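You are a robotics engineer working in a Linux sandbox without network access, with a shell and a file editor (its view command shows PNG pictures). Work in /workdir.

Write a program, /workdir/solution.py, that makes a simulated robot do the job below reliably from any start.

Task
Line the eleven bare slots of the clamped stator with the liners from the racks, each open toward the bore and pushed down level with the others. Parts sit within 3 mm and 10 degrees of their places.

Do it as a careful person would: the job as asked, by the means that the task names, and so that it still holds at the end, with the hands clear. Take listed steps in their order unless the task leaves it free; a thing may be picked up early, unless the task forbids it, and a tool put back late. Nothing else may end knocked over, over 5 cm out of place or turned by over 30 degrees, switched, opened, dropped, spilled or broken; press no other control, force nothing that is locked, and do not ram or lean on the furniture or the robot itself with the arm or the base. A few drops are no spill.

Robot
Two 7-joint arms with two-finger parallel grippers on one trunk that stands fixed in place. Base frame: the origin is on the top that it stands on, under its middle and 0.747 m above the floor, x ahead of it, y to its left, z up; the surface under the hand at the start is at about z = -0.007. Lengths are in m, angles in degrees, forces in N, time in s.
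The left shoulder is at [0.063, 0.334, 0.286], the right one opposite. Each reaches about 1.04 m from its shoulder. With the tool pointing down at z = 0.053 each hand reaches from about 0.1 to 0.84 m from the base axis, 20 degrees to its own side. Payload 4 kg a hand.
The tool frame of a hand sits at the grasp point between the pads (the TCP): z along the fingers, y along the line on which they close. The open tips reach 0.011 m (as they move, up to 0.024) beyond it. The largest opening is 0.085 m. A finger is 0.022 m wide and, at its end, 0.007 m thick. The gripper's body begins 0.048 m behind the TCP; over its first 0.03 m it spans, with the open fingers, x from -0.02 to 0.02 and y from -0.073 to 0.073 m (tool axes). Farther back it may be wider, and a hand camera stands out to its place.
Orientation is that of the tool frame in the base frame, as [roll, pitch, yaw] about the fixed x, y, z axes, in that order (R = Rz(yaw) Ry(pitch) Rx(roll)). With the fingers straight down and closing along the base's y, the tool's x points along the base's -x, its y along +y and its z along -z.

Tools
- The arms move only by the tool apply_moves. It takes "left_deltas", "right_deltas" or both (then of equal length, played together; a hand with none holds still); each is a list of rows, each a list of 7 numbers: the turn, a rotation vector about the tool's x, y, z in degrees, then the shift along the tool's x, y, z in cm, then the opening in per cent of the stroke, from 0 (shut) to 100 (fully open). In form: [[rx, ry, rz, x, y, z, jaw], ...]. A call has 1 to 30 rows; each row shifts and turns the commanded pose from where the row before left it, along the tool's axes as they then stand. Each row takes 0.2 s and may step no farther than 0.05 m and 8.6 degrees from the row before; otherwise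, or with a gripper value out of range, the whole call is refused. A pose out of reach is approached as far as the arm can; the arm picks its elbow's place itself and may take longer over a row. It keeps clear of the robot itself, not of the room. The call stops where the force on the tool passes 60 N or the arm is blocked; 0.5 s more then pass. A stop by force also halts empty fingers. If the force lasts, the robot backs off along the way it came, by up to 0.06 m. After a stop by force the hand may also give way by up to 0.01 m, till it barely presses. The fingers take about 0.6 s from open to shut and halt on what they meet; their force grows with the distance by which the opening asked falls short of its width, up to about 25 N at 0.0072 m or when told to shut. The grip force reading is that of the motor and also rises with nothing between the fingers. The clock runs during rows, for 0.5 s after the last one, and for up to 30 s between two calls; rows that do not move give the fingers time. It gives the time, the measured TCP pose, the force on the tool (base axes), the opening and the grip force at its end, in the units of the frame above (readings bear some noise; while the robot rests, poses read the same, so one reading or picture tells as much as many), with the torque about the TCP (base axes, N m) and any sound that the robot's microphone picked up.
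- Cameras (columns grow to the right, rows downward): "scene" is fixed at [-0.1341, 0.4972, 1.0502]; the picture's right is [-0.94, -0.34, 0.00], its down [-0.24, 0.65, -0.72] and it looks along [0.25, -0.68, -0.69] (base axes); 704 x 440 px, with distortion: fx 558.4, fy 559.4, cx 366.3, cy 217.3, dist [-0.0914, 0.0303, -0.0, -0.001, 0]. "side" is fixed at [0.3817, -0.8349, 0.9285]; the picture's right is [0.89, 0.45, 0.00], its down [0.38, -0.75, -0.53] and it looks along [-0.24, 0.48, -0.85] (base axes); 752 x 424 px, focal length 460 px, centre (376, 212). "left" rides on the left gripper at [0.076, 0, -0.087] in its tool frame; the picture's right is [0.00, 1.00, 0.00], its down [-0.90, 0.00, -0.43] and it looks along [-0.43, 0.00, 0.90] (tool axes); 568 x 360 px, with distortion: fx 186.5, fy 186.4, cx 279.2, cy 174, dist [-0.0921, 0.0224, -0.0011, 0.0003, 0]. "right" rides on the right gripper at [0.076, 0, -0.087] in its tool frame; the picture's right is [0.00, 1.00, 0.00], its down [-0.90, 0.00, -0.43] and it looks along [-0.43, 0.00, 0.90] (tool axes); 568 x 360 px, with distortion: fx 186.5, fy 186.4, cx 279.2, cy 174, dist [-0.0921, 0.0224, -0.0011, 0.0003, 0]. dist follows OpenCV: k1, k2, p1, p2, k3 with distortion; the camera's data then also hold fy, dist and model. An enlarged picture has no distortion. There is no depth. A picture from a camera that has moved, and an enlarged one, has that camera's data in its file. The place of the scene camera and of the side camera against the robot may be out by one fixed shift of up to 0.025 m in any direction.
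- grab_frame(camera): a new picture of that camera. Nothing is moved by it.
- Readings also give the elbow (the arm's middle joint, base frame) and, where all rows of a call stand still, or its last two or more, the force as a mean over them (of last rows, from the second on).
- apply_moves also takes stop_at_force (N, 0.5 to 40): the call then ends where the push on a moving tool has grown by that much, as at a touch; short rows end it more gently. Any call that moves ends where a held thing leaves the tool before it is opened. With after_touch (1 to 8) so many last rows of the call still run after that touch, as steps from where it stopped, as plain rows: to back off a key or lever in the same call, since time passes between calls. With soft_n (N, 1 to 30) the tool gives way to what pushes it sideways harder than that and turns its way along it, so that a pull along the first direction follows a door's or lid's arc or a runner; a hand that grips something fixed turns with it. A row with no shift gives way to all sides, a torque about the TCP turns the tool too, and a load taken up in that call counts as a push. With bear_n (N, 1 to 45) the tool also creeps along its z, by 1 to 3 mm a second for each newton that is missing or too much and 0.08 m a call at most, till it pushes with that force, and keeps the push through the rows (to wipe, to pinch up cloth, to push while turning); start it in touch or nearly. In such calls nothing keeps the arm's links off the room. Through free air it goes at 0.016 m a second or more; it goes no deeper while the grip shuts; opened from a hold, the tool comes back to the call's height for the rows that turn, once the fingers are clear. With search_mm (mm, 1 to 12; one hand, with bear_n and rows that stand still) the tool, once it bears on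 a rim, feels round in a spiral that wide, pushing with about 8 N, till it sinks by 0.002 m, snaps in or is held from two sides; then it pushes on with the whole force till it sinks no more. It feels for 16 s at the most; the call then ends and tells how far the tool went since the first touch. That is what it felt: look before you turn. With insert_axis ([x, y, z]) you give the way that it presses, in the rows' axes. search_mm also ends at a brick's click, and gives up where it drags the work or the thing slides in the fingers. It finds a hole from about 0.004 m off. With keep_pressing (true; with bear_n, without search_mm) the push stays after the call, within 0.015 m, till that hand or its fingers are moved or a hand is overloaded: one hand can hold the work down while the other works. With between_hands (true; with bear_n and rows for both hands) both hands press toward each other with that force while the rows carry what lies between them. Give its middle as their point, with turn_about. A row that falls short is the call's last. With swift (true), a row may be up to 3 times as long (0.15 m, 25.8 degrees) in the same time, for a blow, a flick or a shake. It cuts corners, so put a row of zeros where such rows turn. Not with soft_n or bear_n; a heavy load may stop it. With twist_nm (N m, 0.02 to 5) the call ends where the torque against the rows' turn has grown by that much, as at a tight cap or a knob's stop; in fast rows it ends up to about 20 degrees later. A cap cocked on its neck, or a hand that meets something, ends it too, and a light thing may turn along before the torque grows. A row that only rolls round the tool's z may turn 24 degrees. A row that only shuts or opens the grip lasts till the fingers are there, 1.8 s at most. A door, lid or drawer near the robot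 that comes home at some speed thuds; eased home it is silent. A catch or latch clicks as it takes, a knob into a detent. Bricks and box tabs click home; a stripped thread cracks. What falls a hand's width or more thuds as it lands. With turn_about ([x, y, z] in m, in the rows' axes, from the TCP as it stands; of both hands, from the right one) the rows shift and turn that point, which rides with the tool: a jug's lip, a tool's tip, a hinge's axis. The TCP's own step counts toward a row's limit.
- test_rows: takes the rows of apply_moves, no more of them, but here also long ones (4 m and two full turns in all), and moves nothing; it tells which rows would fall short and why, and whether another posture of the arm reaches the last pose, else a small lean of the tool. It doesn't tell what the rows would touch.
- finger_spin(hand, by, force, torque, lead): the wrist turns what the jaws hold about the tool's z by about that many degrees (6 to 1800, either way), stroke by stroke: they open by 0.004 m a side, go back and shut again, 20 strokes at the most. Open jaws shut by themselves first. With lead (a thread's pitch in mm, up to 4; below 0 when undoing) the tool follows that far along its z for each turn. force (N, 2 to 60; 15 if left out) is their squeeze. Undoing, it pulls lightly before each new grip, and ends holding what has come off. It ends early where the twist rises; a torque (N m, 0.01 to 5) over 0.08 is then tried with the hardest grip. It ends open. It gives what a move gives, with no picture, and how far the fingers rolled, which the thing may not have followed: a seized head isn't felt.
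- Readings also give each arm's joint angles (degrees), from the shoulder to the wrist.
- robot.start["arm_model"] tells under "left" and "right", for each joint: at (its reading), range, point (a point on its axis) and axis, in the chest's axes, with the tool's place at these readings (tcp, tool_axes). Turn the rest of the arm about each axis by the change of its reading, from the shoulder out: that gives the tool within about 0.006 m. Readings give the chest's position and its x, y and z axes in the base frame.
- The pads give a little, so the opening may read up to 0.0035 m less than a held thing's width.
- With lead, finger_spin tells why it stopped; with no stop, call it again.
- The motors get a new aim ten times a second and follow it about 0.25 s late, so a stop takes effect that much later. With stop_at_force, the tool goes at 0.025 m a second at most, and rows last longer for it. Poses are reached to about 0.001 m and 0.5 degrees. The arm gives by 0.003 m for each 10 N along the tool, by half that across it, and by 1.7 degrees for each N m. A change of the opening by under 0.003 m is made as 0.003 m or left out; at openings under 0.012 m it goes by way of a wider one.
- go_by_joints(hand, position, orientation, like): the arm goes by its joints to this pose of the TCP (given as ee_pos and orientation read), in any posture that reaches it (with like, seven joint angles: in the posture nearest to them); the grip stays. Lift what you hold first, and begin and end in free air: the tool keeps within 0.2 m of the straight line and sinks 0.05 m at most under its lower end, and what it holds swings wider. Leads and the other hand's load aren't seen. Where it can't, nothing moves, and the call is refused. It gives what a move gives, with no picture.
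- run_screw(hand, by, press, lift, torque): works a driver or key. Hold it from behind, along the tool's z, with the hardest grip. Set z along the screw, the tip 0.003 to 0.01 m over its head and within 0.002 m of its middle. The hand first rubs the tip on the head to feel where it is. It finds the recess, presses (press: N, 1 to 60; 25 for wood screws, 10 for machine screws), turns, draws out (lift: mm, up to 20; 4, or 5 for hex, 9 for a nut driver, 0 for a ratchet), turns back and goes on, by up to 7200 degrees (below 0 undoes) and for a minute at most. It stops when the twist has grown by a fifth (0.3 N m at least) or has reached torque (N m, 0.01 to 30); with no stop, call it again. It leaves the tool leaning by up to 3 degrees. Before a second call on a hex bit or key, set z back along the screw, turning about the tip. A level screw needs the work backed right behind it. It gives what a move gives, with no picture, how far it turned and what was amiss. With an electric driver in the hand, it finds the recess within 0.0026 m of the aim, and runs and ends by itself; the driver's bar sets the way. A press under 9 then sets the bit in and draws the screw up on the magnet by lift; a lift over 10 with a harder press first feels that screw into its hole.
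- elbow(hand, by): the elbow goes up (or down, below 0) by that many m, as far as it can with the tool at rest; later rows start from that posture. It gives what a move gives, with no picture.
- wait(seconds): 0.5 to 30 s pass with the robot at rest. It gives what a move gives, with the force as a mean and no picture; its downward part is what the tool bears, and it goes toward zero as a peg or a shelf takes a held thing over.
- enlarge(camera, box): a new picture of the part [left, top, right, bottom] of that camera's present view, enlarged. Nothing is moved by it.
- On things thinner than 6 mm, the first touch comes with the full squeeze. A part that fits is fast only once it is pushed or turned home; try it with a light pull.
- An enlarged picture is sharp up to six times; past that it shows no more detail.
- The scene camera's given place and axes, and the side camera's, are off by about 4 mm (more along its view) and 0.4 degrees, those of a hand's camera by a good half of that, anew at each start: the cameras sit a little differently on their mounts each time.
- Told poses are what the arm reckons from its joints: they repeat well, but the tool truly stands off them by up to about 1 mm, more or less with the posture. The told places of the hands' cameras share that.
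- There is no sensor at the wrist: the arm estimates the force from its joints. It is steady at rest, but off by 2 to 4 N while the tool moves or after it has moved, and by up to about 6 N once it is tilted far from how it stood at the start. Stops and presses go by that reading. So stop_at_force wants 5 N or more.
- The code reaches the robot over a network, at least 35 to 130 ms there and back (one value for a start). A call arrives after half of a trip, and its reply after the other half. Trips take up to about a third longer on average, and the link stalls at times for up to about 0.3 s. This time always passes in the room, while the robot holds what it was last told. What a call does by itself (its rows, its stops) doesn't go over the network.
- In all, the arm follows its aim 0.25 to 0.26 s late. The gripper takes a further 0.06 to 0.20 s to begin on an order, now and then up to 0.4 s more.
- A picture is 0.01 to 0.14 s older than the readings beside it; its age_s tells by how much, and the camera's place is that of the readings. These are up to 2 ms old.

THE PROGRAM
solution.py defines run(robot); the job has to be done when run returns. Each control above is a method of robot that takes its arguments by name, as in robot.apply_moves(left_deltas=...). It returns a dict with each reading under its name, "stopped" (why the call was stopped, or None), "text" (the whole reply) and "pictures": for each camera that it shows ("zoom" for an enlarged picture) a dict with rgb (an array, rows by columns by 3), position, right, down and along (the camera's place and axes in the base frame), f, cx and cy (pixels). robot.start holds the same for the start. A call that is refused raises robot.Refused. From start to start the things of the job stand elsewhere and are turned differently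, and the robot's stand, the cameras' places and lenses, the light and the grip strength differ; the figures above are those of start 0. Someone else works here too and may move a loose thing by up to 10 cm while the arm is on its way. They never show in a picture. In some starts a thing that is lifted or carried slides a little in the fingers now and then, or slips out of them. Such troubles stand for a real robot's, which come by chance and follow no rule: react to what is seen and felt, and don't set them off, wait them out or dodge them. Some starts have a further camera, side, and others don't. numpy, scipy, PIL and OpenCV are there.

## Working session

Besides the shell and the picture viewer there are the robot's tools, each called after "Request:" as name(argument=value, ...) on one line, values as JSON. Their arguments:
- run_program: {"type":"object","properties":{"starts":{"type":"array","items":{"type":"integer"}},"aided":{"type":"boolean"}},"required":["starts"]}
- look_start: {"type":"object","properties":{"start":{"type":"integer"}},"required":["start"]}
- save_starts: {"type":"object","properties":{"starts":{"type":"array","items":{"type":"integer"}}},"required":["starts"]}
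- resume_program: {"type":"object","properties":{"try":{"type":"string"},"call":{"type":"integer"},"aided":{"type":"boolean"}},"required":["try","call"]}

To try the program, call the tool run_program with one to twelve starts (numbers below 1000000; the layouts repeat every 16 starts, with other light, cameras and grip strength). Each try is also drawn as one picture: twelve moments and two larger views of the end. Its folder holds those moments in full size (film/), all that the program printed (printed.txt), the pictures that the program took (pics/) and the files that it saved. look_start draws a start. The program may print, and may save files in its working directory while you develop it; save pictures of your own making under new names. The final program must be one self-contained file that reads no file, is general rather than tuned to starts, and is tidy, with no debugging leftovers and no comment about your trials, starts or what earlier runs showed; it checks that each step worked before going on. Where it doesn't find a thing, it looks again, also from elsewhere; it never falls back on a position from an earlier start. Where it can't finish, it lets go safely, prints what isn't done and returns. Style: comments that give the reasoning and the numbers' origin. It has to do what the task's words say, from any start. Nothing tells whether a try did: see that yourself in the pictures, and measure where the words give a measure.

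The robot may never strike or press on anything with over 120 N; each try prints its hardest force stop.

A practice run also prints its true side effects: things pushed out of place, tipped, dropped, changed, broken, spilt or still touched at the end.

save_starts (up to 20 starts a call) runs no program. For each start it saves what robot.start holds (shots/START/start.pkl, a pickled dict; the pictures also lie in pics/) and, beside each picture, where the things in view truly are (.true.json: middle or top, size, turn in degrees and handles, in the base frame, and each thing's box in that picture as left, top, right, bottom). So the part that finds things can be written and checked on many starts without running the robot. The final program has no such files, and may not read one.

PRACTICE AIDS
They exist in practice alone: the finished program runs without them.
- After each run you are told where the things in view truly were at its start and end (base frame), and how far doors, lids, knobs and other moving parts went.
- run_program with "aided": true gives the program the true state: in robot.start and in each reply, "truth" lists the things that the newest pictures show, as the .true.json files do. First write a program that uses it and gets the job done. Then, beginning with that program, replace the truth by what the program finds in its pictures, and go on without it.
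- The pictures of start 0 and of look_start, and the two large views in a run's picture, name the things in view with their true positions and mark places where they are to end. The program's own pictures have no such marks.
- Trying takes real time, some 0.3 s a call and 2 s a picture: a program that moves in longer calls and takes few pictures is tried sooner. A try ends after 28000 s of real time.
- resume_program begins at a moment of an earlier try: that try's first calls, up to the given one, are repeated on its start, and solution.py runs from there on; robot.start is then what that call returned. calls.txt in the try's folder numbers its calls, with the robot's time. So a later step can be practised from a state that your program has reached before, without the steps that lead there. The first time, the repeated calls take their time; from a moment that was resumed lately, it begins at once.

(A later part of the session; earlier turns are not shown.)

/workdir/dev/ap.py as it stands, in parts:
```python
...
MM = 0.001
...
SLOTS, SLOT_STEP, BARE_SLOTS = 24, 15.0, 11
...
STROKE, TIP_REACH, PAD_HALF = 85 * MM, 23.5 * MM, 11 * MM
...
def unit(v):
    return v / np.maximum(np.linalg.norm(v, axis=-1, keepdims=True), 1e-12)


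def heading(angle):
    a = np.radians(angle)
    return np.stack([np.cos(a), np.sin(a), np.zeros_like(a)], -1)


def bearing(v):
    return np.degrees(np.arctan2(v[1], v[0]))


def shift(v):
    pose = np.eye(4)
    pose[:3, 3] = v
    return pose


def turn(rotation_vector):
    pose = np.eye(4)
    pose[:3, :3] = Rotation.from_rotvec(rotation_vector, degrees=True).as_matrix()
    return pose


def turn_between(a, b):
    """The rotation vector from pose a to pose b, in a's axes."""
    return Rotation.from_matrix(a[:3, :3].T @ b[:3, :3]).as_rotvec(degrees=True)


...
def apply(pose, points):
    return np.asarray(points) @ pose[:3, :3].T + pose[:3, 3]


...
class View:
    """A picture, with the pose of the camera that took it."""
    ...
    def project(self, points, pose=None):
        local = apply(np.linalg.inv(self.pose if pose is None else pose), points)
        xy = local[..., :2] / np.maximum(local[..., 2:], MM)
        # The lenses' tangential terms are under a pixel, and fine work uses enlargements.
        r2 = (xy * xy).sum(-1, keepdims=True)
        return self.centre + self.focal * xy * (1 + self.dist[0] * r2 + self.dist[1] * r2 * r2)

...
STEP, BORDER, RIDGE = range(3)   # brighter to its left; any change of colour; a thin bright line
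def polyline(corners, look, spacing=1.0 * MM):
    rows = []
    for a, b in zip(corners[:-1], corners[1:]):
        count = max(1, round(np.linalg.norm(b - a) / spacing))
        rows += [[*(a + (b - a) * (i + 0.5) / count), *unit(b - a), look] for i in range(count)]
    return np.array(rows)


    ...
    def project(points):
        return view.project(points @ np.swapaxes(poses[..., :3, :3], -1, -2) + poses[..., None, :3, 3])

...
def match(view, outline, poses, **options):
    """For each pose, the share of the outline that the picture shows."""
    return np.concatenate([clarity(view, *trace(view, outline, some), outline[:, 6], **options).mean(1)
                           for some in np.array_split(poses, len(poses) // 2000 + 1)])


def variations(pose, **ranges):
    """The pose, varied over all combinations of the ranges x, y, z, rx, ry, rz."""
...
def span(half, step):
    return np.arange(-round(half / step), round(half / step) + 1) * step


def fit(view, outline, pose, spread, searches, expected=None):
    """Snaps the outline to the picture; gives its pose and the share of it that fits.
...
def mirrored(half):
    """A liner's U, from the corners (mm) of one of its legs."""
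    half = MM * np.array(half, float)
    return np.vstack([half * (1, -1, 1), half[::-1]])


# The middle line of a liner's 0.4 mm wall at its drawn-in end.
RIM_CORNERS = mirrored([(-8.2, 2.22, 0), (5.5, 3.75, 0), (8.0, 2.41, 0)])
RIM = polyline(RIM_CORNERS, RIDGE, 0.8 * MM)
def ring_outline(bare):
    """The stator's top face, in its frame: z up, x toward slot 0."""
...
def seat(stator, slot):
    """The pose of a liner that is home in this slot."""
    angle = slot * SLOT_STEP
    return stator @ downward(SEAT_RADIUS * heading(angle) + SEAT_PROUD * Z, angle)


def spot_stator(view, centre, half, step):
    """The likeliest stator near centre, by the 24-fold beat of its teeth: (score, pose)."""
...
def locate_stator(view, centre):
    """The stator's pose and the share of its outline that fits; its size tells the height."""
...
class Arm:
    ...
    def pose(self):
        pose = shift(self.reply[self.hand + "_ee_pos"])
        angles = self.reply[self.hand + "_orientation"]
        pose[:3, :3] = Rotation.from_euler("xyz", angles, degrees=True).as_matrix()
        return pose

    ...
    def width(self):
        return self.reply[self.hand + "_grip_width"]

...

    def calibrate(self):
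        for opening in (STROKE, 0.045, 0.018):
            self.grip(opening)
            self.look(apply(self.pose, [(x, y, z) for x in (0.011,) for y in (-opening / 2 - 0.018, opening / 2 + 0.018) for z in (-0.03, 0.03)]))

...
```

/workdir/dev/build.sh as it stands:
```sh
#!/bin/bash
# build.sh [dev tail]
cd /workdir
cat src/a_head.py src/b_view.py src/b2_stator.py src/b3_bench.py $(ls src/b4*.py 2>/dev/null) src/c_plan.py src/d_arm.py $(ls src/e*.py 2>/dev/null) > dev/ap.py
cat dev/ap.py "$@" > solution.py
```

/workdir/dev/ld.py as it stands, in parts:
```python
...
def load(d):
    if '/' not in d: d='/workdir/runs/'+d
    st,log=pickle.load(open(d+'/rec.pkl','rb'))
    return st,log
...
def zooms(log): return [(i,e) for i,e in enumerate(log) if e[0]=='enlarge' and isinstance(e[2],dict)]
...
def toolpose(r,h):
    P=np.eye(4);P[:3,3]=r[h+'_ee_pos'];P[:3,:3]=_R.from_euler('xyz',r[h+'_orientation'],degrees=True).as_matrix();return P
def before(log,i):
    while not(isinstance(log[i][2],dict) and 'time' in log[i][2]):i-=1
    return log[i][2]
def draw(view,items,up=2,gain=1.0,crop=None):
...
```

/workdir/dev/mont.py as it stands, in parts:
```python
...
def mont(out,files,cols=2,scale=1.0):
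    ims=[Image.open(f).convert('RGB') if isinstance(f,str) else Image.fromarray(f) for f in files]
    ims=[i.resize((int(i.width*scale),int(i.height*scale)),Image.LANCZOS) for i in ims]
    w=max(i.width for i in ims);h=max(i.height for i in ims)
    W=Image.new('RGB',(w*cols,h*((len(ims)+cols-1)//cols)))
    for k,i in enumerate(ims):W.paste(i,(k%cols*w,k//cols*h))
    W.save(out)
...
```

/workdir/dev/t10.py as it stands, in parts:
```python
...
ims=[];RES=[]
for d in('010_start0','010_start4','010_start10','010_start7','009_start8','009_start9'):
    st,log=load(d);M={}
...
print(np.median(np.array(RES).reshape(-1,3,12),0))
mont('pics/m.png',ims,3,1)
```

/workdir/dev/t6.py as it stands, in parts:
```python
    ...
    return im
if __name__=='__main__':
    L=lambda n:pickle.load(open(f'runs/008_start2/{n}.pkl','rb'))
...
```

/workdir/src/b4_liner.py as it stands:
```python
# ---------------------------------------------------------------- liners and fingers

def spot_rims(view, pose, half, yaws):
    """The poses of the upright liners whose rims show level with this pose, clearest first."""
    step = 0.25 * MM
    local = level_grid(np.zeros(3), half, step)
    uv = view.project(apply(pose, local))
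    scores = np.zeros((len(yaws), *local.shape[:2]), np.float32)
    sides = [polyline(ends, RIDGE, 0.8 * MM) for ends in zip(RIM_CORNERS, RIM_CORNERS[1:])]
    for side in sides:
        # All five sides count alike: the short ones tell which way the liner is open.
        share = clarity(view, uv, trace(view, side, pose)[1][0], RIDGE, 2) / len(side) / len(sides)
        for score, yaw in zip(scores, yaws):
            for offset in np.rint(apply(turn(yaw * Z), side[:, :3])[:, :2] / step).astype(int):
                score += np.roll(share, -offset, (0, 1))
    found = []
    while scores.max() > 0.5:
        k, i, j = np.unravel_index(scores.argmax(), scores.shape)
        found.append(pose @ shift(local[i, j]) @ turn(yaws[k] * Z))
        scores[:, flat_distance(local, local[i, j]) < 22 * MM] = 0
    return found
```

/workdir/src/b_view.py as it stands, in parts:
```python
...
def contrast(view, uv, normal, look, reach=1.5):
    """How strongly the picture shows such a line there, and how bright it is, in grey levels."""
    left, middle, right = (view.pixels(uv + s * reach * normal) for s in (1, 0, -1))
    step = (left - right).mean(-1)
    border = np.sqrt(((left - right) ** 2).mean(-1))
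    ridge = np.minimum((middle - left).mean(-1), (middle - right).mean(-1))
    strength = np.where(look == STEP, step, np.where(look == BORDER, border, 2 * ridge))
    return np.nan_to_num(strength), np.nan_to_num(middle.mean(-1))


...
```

```bash
cd /workdir && python3 - <<'E'
p='src/b2_stator.py';s=open(p).read()
s=s.replace("[(-8.2, 2.22, 0), (5.5, 3.75, 0), (8.0, 2.41, 0)]","[(-8.2, 2.26, 0), (5.55, 3.81, 0), (8.05, 2.45, 0)]")
open(p,'w').write(s)
E
cat >> src/b4_liner.py <<'E'
def pad_outline(opening):
    """The grey side of each wide open pad (34 x 5 mm, behind 1.5 mm of rubber) and its far edge."""
    lines = [((11, 1.5, 6), (11, 1.5, -26), STEP), ((11, 6.5, -26), (11, 6.5, -3), STEP),
             ((11, 0, 7.3), (11, 6.5, 7.3), BORDER), ((11, 1.5, -26.7), (11, 6.5, -26.7), BORDER),
             ((-11, 0, 6), (-11, 0, -26), BORDER)]
    return np.vstack([polyline(((MM * np.array([a, b]) + opening / 2 * Y) * (1, side, 1))[::side], look)
                      for a, b, look in lines for side in (-1, 1)])


# What the hand camera sees of a held liner: its rim, the back of its lower end, its flanks.
LOWER_END = polyline(mirrored([(5.6, 4.0, 76), (8.25, 2.55, 76)]), STEP, 0.4 * MM)
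FLANKS = np.vstack([polyline(MM * np.array([(6, y, 28), (6, y, 72)]), BORDER, 2 * MM) for y in (-4.6, 4.6)])
HELD = np.vstack([RIM, LOWER_END, FLANKS])


def locate_slot(view, stator, bare, slot, tool, liner):
    """The stator's pose from those slots round this one that fingers and liner leave in view."""
    outline = ring_outline(np.mod(bare, SLOTS))
    uv = view.project(apply(stator, outline[:, :3]))
    end, flank, finger = view.project(np.vstack([
        apply(liner, MM * np.array([(10, 0, 76), (6, 6, 50)])), apply(tool, (PAD_HALF, 0, TIP_REACH))]))
    aside, width = np.abs(uv[:, 0] - end[0]), abs(flank[0] - end[0])
    hidden = ((uv[:, 1] > end[1]) & (aside < width)) | ((uv[:, 1] > finger[1]) & (aside < 5 * width))
    near = unit(outline[:, :3]) @ heading(slot * SLOT_STEP) > 0.4
    return fit(view, outline[near & ~hidden], stator, (3, 3, 2, 0.15, 0.15, 0.5), (3, 1.5, 0.7))


E
dev/build.sh; cat > dev/t12.py <<'E'
from ap import *;from ld import *;from mont import mont
np.set_printoptions(precision=2,suppress=True,linewidth=200)
def mounts(log):
    M={}
    for i,e in zooms(log):
        h=e[1]['camera']
        if 'calibrate' not in e[2]['who'] or h in M:continue
        r=before(log,i);T=toolpose(r,h);v=View(pic(e));o=pad_outline(r[h+'_grip_width'])
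        c=variations(T,x=span(8*MM,MM),y=span(7*MM,.7*MM),z=span(8*MM,MM));sc=match(v,o[::3],c,reach=3,full=.5)
        P,sh=fit(v,o,c[sc.argmax()],(3,3,3,.2,.2,.2),(1,.6,.4),expected=T)
        M[h]=np.linalg.inv(v.pose)@T@np.linalg.inv(P)@v.pose
    return M
if __name__=='__main__':
  ims=[]
  for d,A in(('010_start0',-6),('010_start4',-7),('010_start10',-4),('010_start7',-41)):
    st,log=load(d);M=mounts(log);Zs=zooms(log)
    i,e=Zs[8];v=View(pic(e),M[e[1]['camera']]);c=spot_stator(v,v.pose[:3,3]*(1,1,0)+.075*Z,.12,.002)[1];S=locate_stator(v,c[:3,3])[0]
    S=S@turn(15*round((A-bearing(S[:,0]))/15)*Z)
    for k in range(16,len(Zs)-5,6):
        for i,e in Zs[k+3:k+6]:
            h=e[1]['camera'];T=toolpose(before(log,i),h);v=View(pic(e),M[h])
            pitch=round(-np.degrees(np.arcsin(T[2,0]))/10)*10;G=shift((.002,0,.012))@turn(-pitch*Y)@shift((0,0,-.01))
            L0=T@np.linalg.inv(G);slot=round(bearing(apply(np.linalg.inv(S),T[:3,3]))/15)
            c=variations(L0,x=span(2*MM,.25*MM),y=span(.6*MM,.3*MM),ry=span(2,.2),rz=span(4,2));sc=match(v,HELD,c,reach=2)
            L,sh=fit(v,HELD,c[sc.argmax()],(1,.5,1,.5,1,2),(1,.6,.4),expected=L0)
            S2,sh2=locate_slot(v,S,range(-5,6),slot,T,L)
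            print(d,pitch,slot,round(sc.max(),2),round(sh,2),(np.linalg.inv(L0)@L)[:3,3]*1e3,turn_between(L0,L),'tip',apply(np.linalg.inv(L0)@L,.076*Z)*1e3,'| st',round(sh2,2),(np.linalg.inv(seat(S,slot))@seat(S2,slot))[:3,3]*1e3,turn_between(S,S2))
        ims.append(draw(v,[(apply(L,HELD[:,:3]),(255,0,0)),(apply(S2,ring_outline(np.mod(range(-5,6),24))[:,:3]),(0,255,0))],3,1.4,crop=apply(L,[(-.009,0,0),(.02,.025,.08),(.02,-.025,.08)])))
  mont('pics/m.png',ims[:6],3,1)
E
python3 dev/t12.py
```

```text
010_start0 0 0 0.49 0.47 [0.64 0.2  0.47] [-0.5   0.39 -1.22] tip [ 1.17  0.86 76.47] | st 0.79 [-0.86 -0.36 -0.04] [-0.02 -0.04 -0.21]
010_start0 0 0 0.53 0.47 [0.86 0.21 0.35] [-0.31  2.3  -0.77] tip [ 3.91  0.59 76.29] | st 0.79 [-1.16 -0.38  0.01] [-0.02 -0.07 -0.22]
010_start0 0 0 0.51 0.59 [-0.51  0.22  0.09] [-0.6   0.93 -3.01] tip [ 0.74  0.98 76.08] | st 0.75 [-1.24 -0.18 -0.09] [-0.03 -0.08 -0.22]
010_start0 20 3 0.46 0.42 [ 0.8   0.06 -0.83] [0.   1.11 1.14] tip [ 2.27  0.07 75.16] | st 0.85 [-0.32 -1.94  0.3 ] [ 0.07  0.02 -0.07]
010_start0 20 3 0.5 0.39 [ 0.65 -0.19 -0.81] [0.02 0.75 1.68] tip [ 1.64 -0.2  75.18] | st 0.85 [-0.38 -2.    0.44] [ 0.09  0.02 -0.09]
010_start0 20 3 0.54 0.38 [ 0.96 -0.11 -0.42] [-0.32  1.76  1.96] tip [ 3.29  0.35 75.55] | st 0.85 [-0.59 -1.87  0.18] [ 0.1   0.04 -0.08]
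010_start4 0 0 0.59 0.62 [ 0.39 -0.76 -0.98] [-0.53  0.72  2.34] tip [ 1.33 -0.03 75.01] | st 0.93 [-0.2   0.67  0.02] [-0.01 -0.03 -0.09]
010_start4 0 0 0.57 0.55 [ 0.25 -0.07  0.25] [-0.53  0.01 -0.81] tip [ 0.27  0.63 76.24] | st 0.93 [-0.41  0.76  0.37] [-0.03 -0.04 -0.1 ]
010_start4 0 0 0.65 0.6 [-0.25 -0.31 -0.69] [-0.52  0.66 -0.9 ] tip [ 0.63  0.38 75.3 ] | st 0.88 [-0.5   0.63 -0.08] [-0.01 -0.06 -0.06]
010_start4 20 3 0.59 0.63 [-0.04 -0.17 -0.42] [-0.53  0.86 -1.49] tip [ 1.11  0.51 75.57] | st 0.85 [-0.62  0.01  0.3 ] [-0.    0.03  0.08]
010_start4 20 3 0.61 0.65 [ 0.35  0.12 -0.33] [-0.58  1.36 -1.8 ] tip [ 2.16  0.86 75.64] | st 0.81 [-0.69  0.11  0.37] [0.02 0.   0.04]
010_start4 20 3 0.63 0.65 [-0.1  -0.31 -0.55] [-0.4   1.69 -1.08] tip [ 2.15  0.19 75.41] | st 0.79 [-0.76 -0.25  0.24] [ 0.03 -0.01  0.06]
010_start10 0 0 0.58 0.53 [-0.17 -0.73 -0.62] [-0.6   0.84  2.29] tip [ 0.92  0.09 75.36] | st 0.93 [ 0.55 -0.45 -0.36] [-0.05 -0.   -0.14]
010_start10 0 0 0.56 0.49 [0.52 0.22 0.53] [0.13 0.23 1.48] tip [ 0.83  0.05 76.53] | st 0.91 [ 0.46 -0.16 -0.33] [-0.05  0.01 -0.12]
010_start10 0 0 0.55 0.56 [ 0.77 -0.23  0.3 ] [-0.39 -0.05 -1.25] tip [ 0.71  0.29 76.29] | st 0.9 [ 0.76 -0.5  -0.4 ] [-0.06  0.01 -0.12]
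010_start10 20 3 0.58 0.6 [-0.46 -0.51 -0.13] [-0.31  0.43  0.05] tip [ 0.11 -0.1  75.87] | st 0.85 [ 0.74  0.14 -0.28] [-0.04 -0.02 -0.05]
010_start10 20 3 0.66 0.64 [-0.47 -0.27  0.04] [0.05 0.17 1.02] tip [-0.25 -0.32 76.04] | st 0.86 [ 0.85  0.1  -0.53] [-0.04 -0.03 -0.06]
010_start10 20 3 0.71 0.65 [-0.73 -0.06  0.08] [-0.06  0.73  0.41] tip [ 0.24  0.02 76.08] | st 0.85 [ 0.6   0.38 -0.3 ] [-0.03 -0.01 -0.04]
010_start7 0 0 0.51 0.54 [0.13 0.11 0.28] [ 0.32 -0.26  1.72] tip [-0.21 -0.32 76.28] | st 0.9 [-0.16 -0.29  0.55] [-0.03 -0.03 -0.14]
010_start7 0 0 0.53 0.54 [-0.23  0.21  0.4 ] [ 0.11 -0.26  0.72] tip [-0.58  0.06 76.4 ] | st 0.87 [-0.59 -0.16  0.58] [-0.04 -0.04 -0.15]
010_start7 0 0 0.58 0.5 [0.55 0.12 0.19] [ 0.    2.08 -0.54] tip [ 3.3   0.11 76.14] | st 0.86 [-0.98 -0.34  0.77] [ 0.   -0.04 -0.06]
```

View /workdir/pics/m.png

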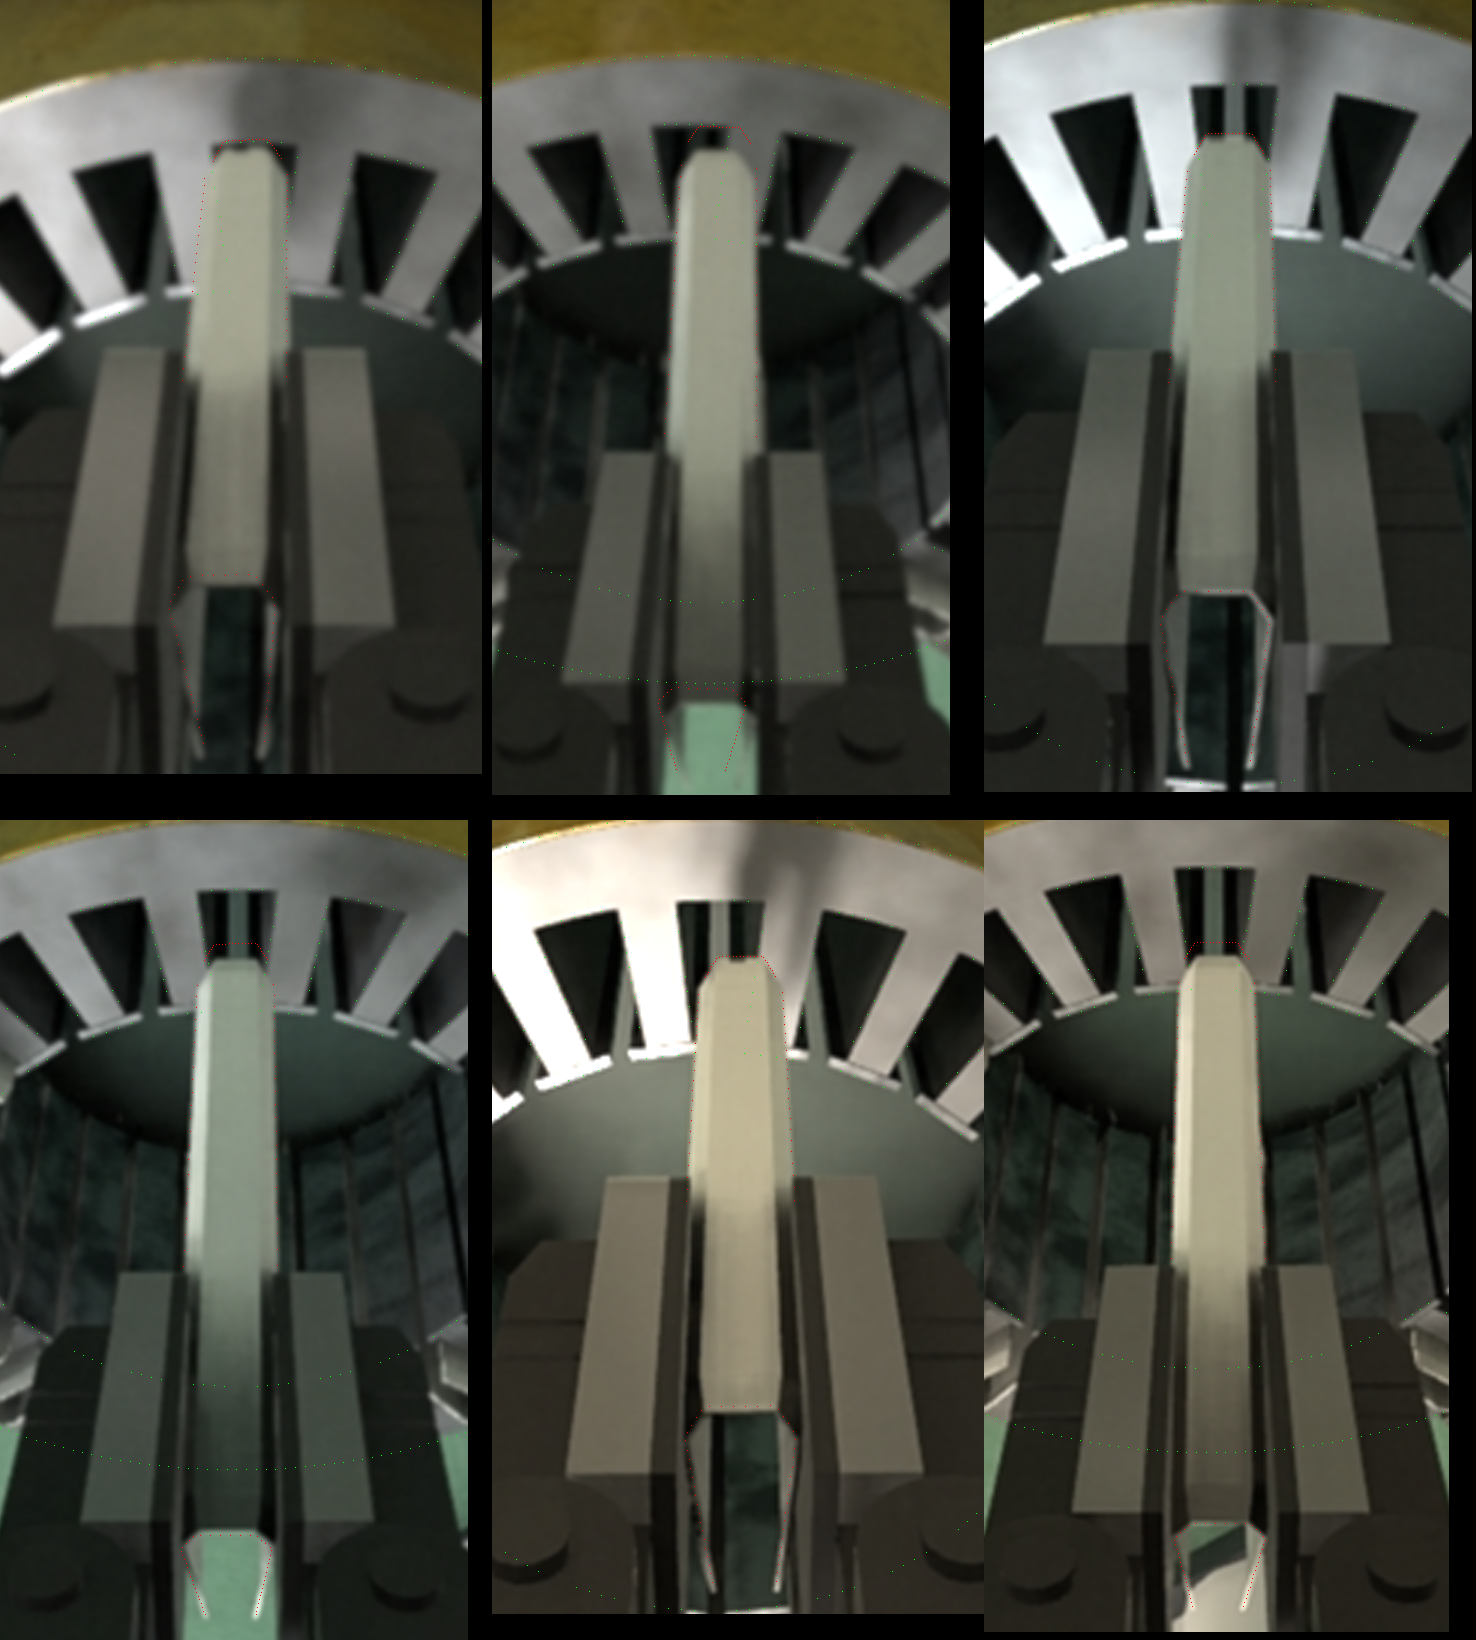

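```bash
cd /workdir && python3 - <<'E'
p='src/b4_liner.py';s=open(p).read()
s=s.replace("mirrored([(5.6, 4.0, 76), (8.25, 2.55, 76)]), STEP","mirrored([(5.6, 4.0, 76), (8.25, 2.55, 76)])[::-1], STEP")
s=s.replace("HELD = np.vstack([RIM, LOWER_END, FLANKS])","UPPER_BACK = polyline(mirrored([(7.85, 2.2, 0)]), BORDER, 0.3 * MM)\nHELD = np.vstack([RIM[RIM[:, 0] < 5 * MM], UPPER_BACK, LOWER_END, FLANKS])")
open(p,'w').write(s)
p='src/b_view.py';s=open(p).read()
s=s.replace("    ridge = np.minimum((middle - left).mean(-1), (middle - right).mean(-1))\n","    # By its weakest colour a white line stands out from green and from wood alike.\n    ridge = middle.min(-1) - np.maximum(left.min(-1), right.min(-1))\n")
open(p,'w').write(s)
E
dev/build.sh; python3 dev/t12.py
```

```text
010_start0 0 0 0.67 0.69 [-0.39  0.07 -0.69] [-0.46  0.3  -0.74] tip [ 0.01  0.67 75.31] | st 0.79 [-0.86 -0.35 -0.04] [-0.01 -0.04 -0.21]
010_start0 0 0 0.66 0.72 [-0.35 -0.01 -0.71] [-0.46  0.26 -0.95] tip [ 0.    0.59 75.29] | st 0.78 [-1.17 -0.38 -0.  ] [-0.02 -0.07 -0.23]
010_start0 0 0 0.67 0.78 [-0.56  0.21 -0.78] [-0.44  0.26 -1.67] tip [-0.21  0.78 75.22] | st 0.73 [-1.22 -0.17 -0.09] [-0.02 -0.07 -0.23]
010_start0 20 3 0.77 0.66 [ 0.32  0.31 -0.92] [ 0.17 -0.01  0.05] tip [ 0.31  0.08 75.08] | st 0.88 [-0.31 -1.93  0.3 ] [ 0.07  0.02 -0.08]
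010_start0 20 3 0.77 0.68 [ 0.3  -0.02 -1.  ] [0.23 0.15 1.41] tip [ 0.5  -0.33 75.  ] | st 0.86 [-0.37 -1.99  0.45] [ 0.08  0.01 -0.1 ]
010_start0 20 3 0.77 0.62 [-0.37  0.22 -1.14] [0.21 0.24 1.42] tip [-0.05 -0.05 74.86] | st 0.83 [-0.59 -1.9   0.17] [ 0.1   0.03 -0.06]
010_start4 0 0 0.71 0.65 [-0.19 -0.45 -0.54] [-0.48  0.58 -0.47] tip [ 0.58  0.19 75.45] | st 0.94 [-0.2   0.67  0.03] [-0.01 -0.02 -0.09]
010_start4 0 0 0.74 0.69 [-0.11 -0.14 -0.23] [-0.62  0.49 -0.96] tip [ 0.55  0.68 75.76] | st 0.93 [-0.41  0.76  0.38] [-0.02 -0.04 -0.1 ]
010_start4 0 0 0.82 0.78 [-0.4  -0.3  -0.73] [-0.47  0.47 -0.66] tip [ 0.23  0.32 75.26] | st 0.88 [-0.5   0.63 -0.08] [-0.01 -0.06 -0.06]
010_start4 20 3 0.9 0.88 [ 0.19 -0.07 -0.11] [-0.27 -0.54 -0.62] tip [-0.52  0.3  75.88] | st 0.85 [-0.62  0.01  0.3 ] [-0.    0.03  0.08]
010_start4 20 3 0.86 0.87 [0.27 0.23 0.09] [-0.3  -0.34 -1.11] tip [-0.18  0.63 76.09] | st 0.81 [-0.69  0.11  0.36] [0.02 0.01 0.04]
010_start4 20 3 0.88 0.81 [-0.1  -0.25 -0.16] [-0.22 -0.46 -0.67] tip [-0.71  0.04 75.83] | st 0.81 [-0.77 -0.24  0.24] [ 0.03 -0.01  0.05]
010_start10 0 0 0.69 0.71 [ 0.5  -0.7  -0.35] [-0.74 -0.25  1.24] tip [ 0.16  0.27 75.64] | st 0.93 [ 0.55 -0.45 -0.36] [-0.05 -0.   -0.14]
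010_start10 0 0 0.72 0.66 [0.13 0.05 0.52] [-0.22 -0.07 -0.14] tip [ 0.03  0.34 76.51] | st 0.9 [ 0.46 -0.16 -0.33] [-0.05  0.01 -0.12]
010_start10 0 0 0.79 0.72 [ 0.47 -0.16  0.24] [-0.2  -0.05 -0.52] tip [ 0.41  0.11 76.24] | st 0.9 [ 0.76 -0.5  -0.4 ] [-0.06  0.01 -0.12]
010_start10 20 3 0.86 0.85 [-0.49 -0.41  0.2 ] [-0.18 -0.87  0.31] tip [-1.65 -0.17 76.19] | st 0.85 [ 0.74  0.14 -0.28] [-0.04 -0.02 -0.05]
010_start10 20 3 0.86 0.86 [-0.9  -0.39 -0.12] [-0.16 -0.54  0.39] tip [-1.62 -0.19 75.87] | st 0.86 [ 0.85  0.1  -0.53] [-0.04 -0.03 -0.06]
010_start10 20 3 0.9 0.91 [-0.68 -0.07  0.25] [-0.12 -1.14  0.25] tip [-2.2   0.08 76.23] | st 0.85 [ 0.61  0.38 -0.32] [-0.02 -0.01 -0.04]
010_start7 0 0 0.66 0.62 [-0.14  0.14  0.04] [ 0.4  -0.08  1.87] tip [-0.24 -0.4  76.04] | st 0.89 [-0.14 -0.29  0.52] [-0.02 -0.02 -0.13]
010_start7 0 0 0.74 0.63 [-0.33  0.29  0.14] [ 0.34 -0.02  1.53] tip [-0.34 -0.15 76.14] | st 0.87 [-0.59 -0.16  0.58] [-0.04 -0.04 -0.15]
010_start7 0 0 0.75 0.67 [-0.18  0.23  0.19] [0.24 0.08 0.6 ] tip [-0.07 -0.09 76.19] | st 0.83 [-0.99 -0.35  0.77] [-0.01 -0.04 -0.06]
```

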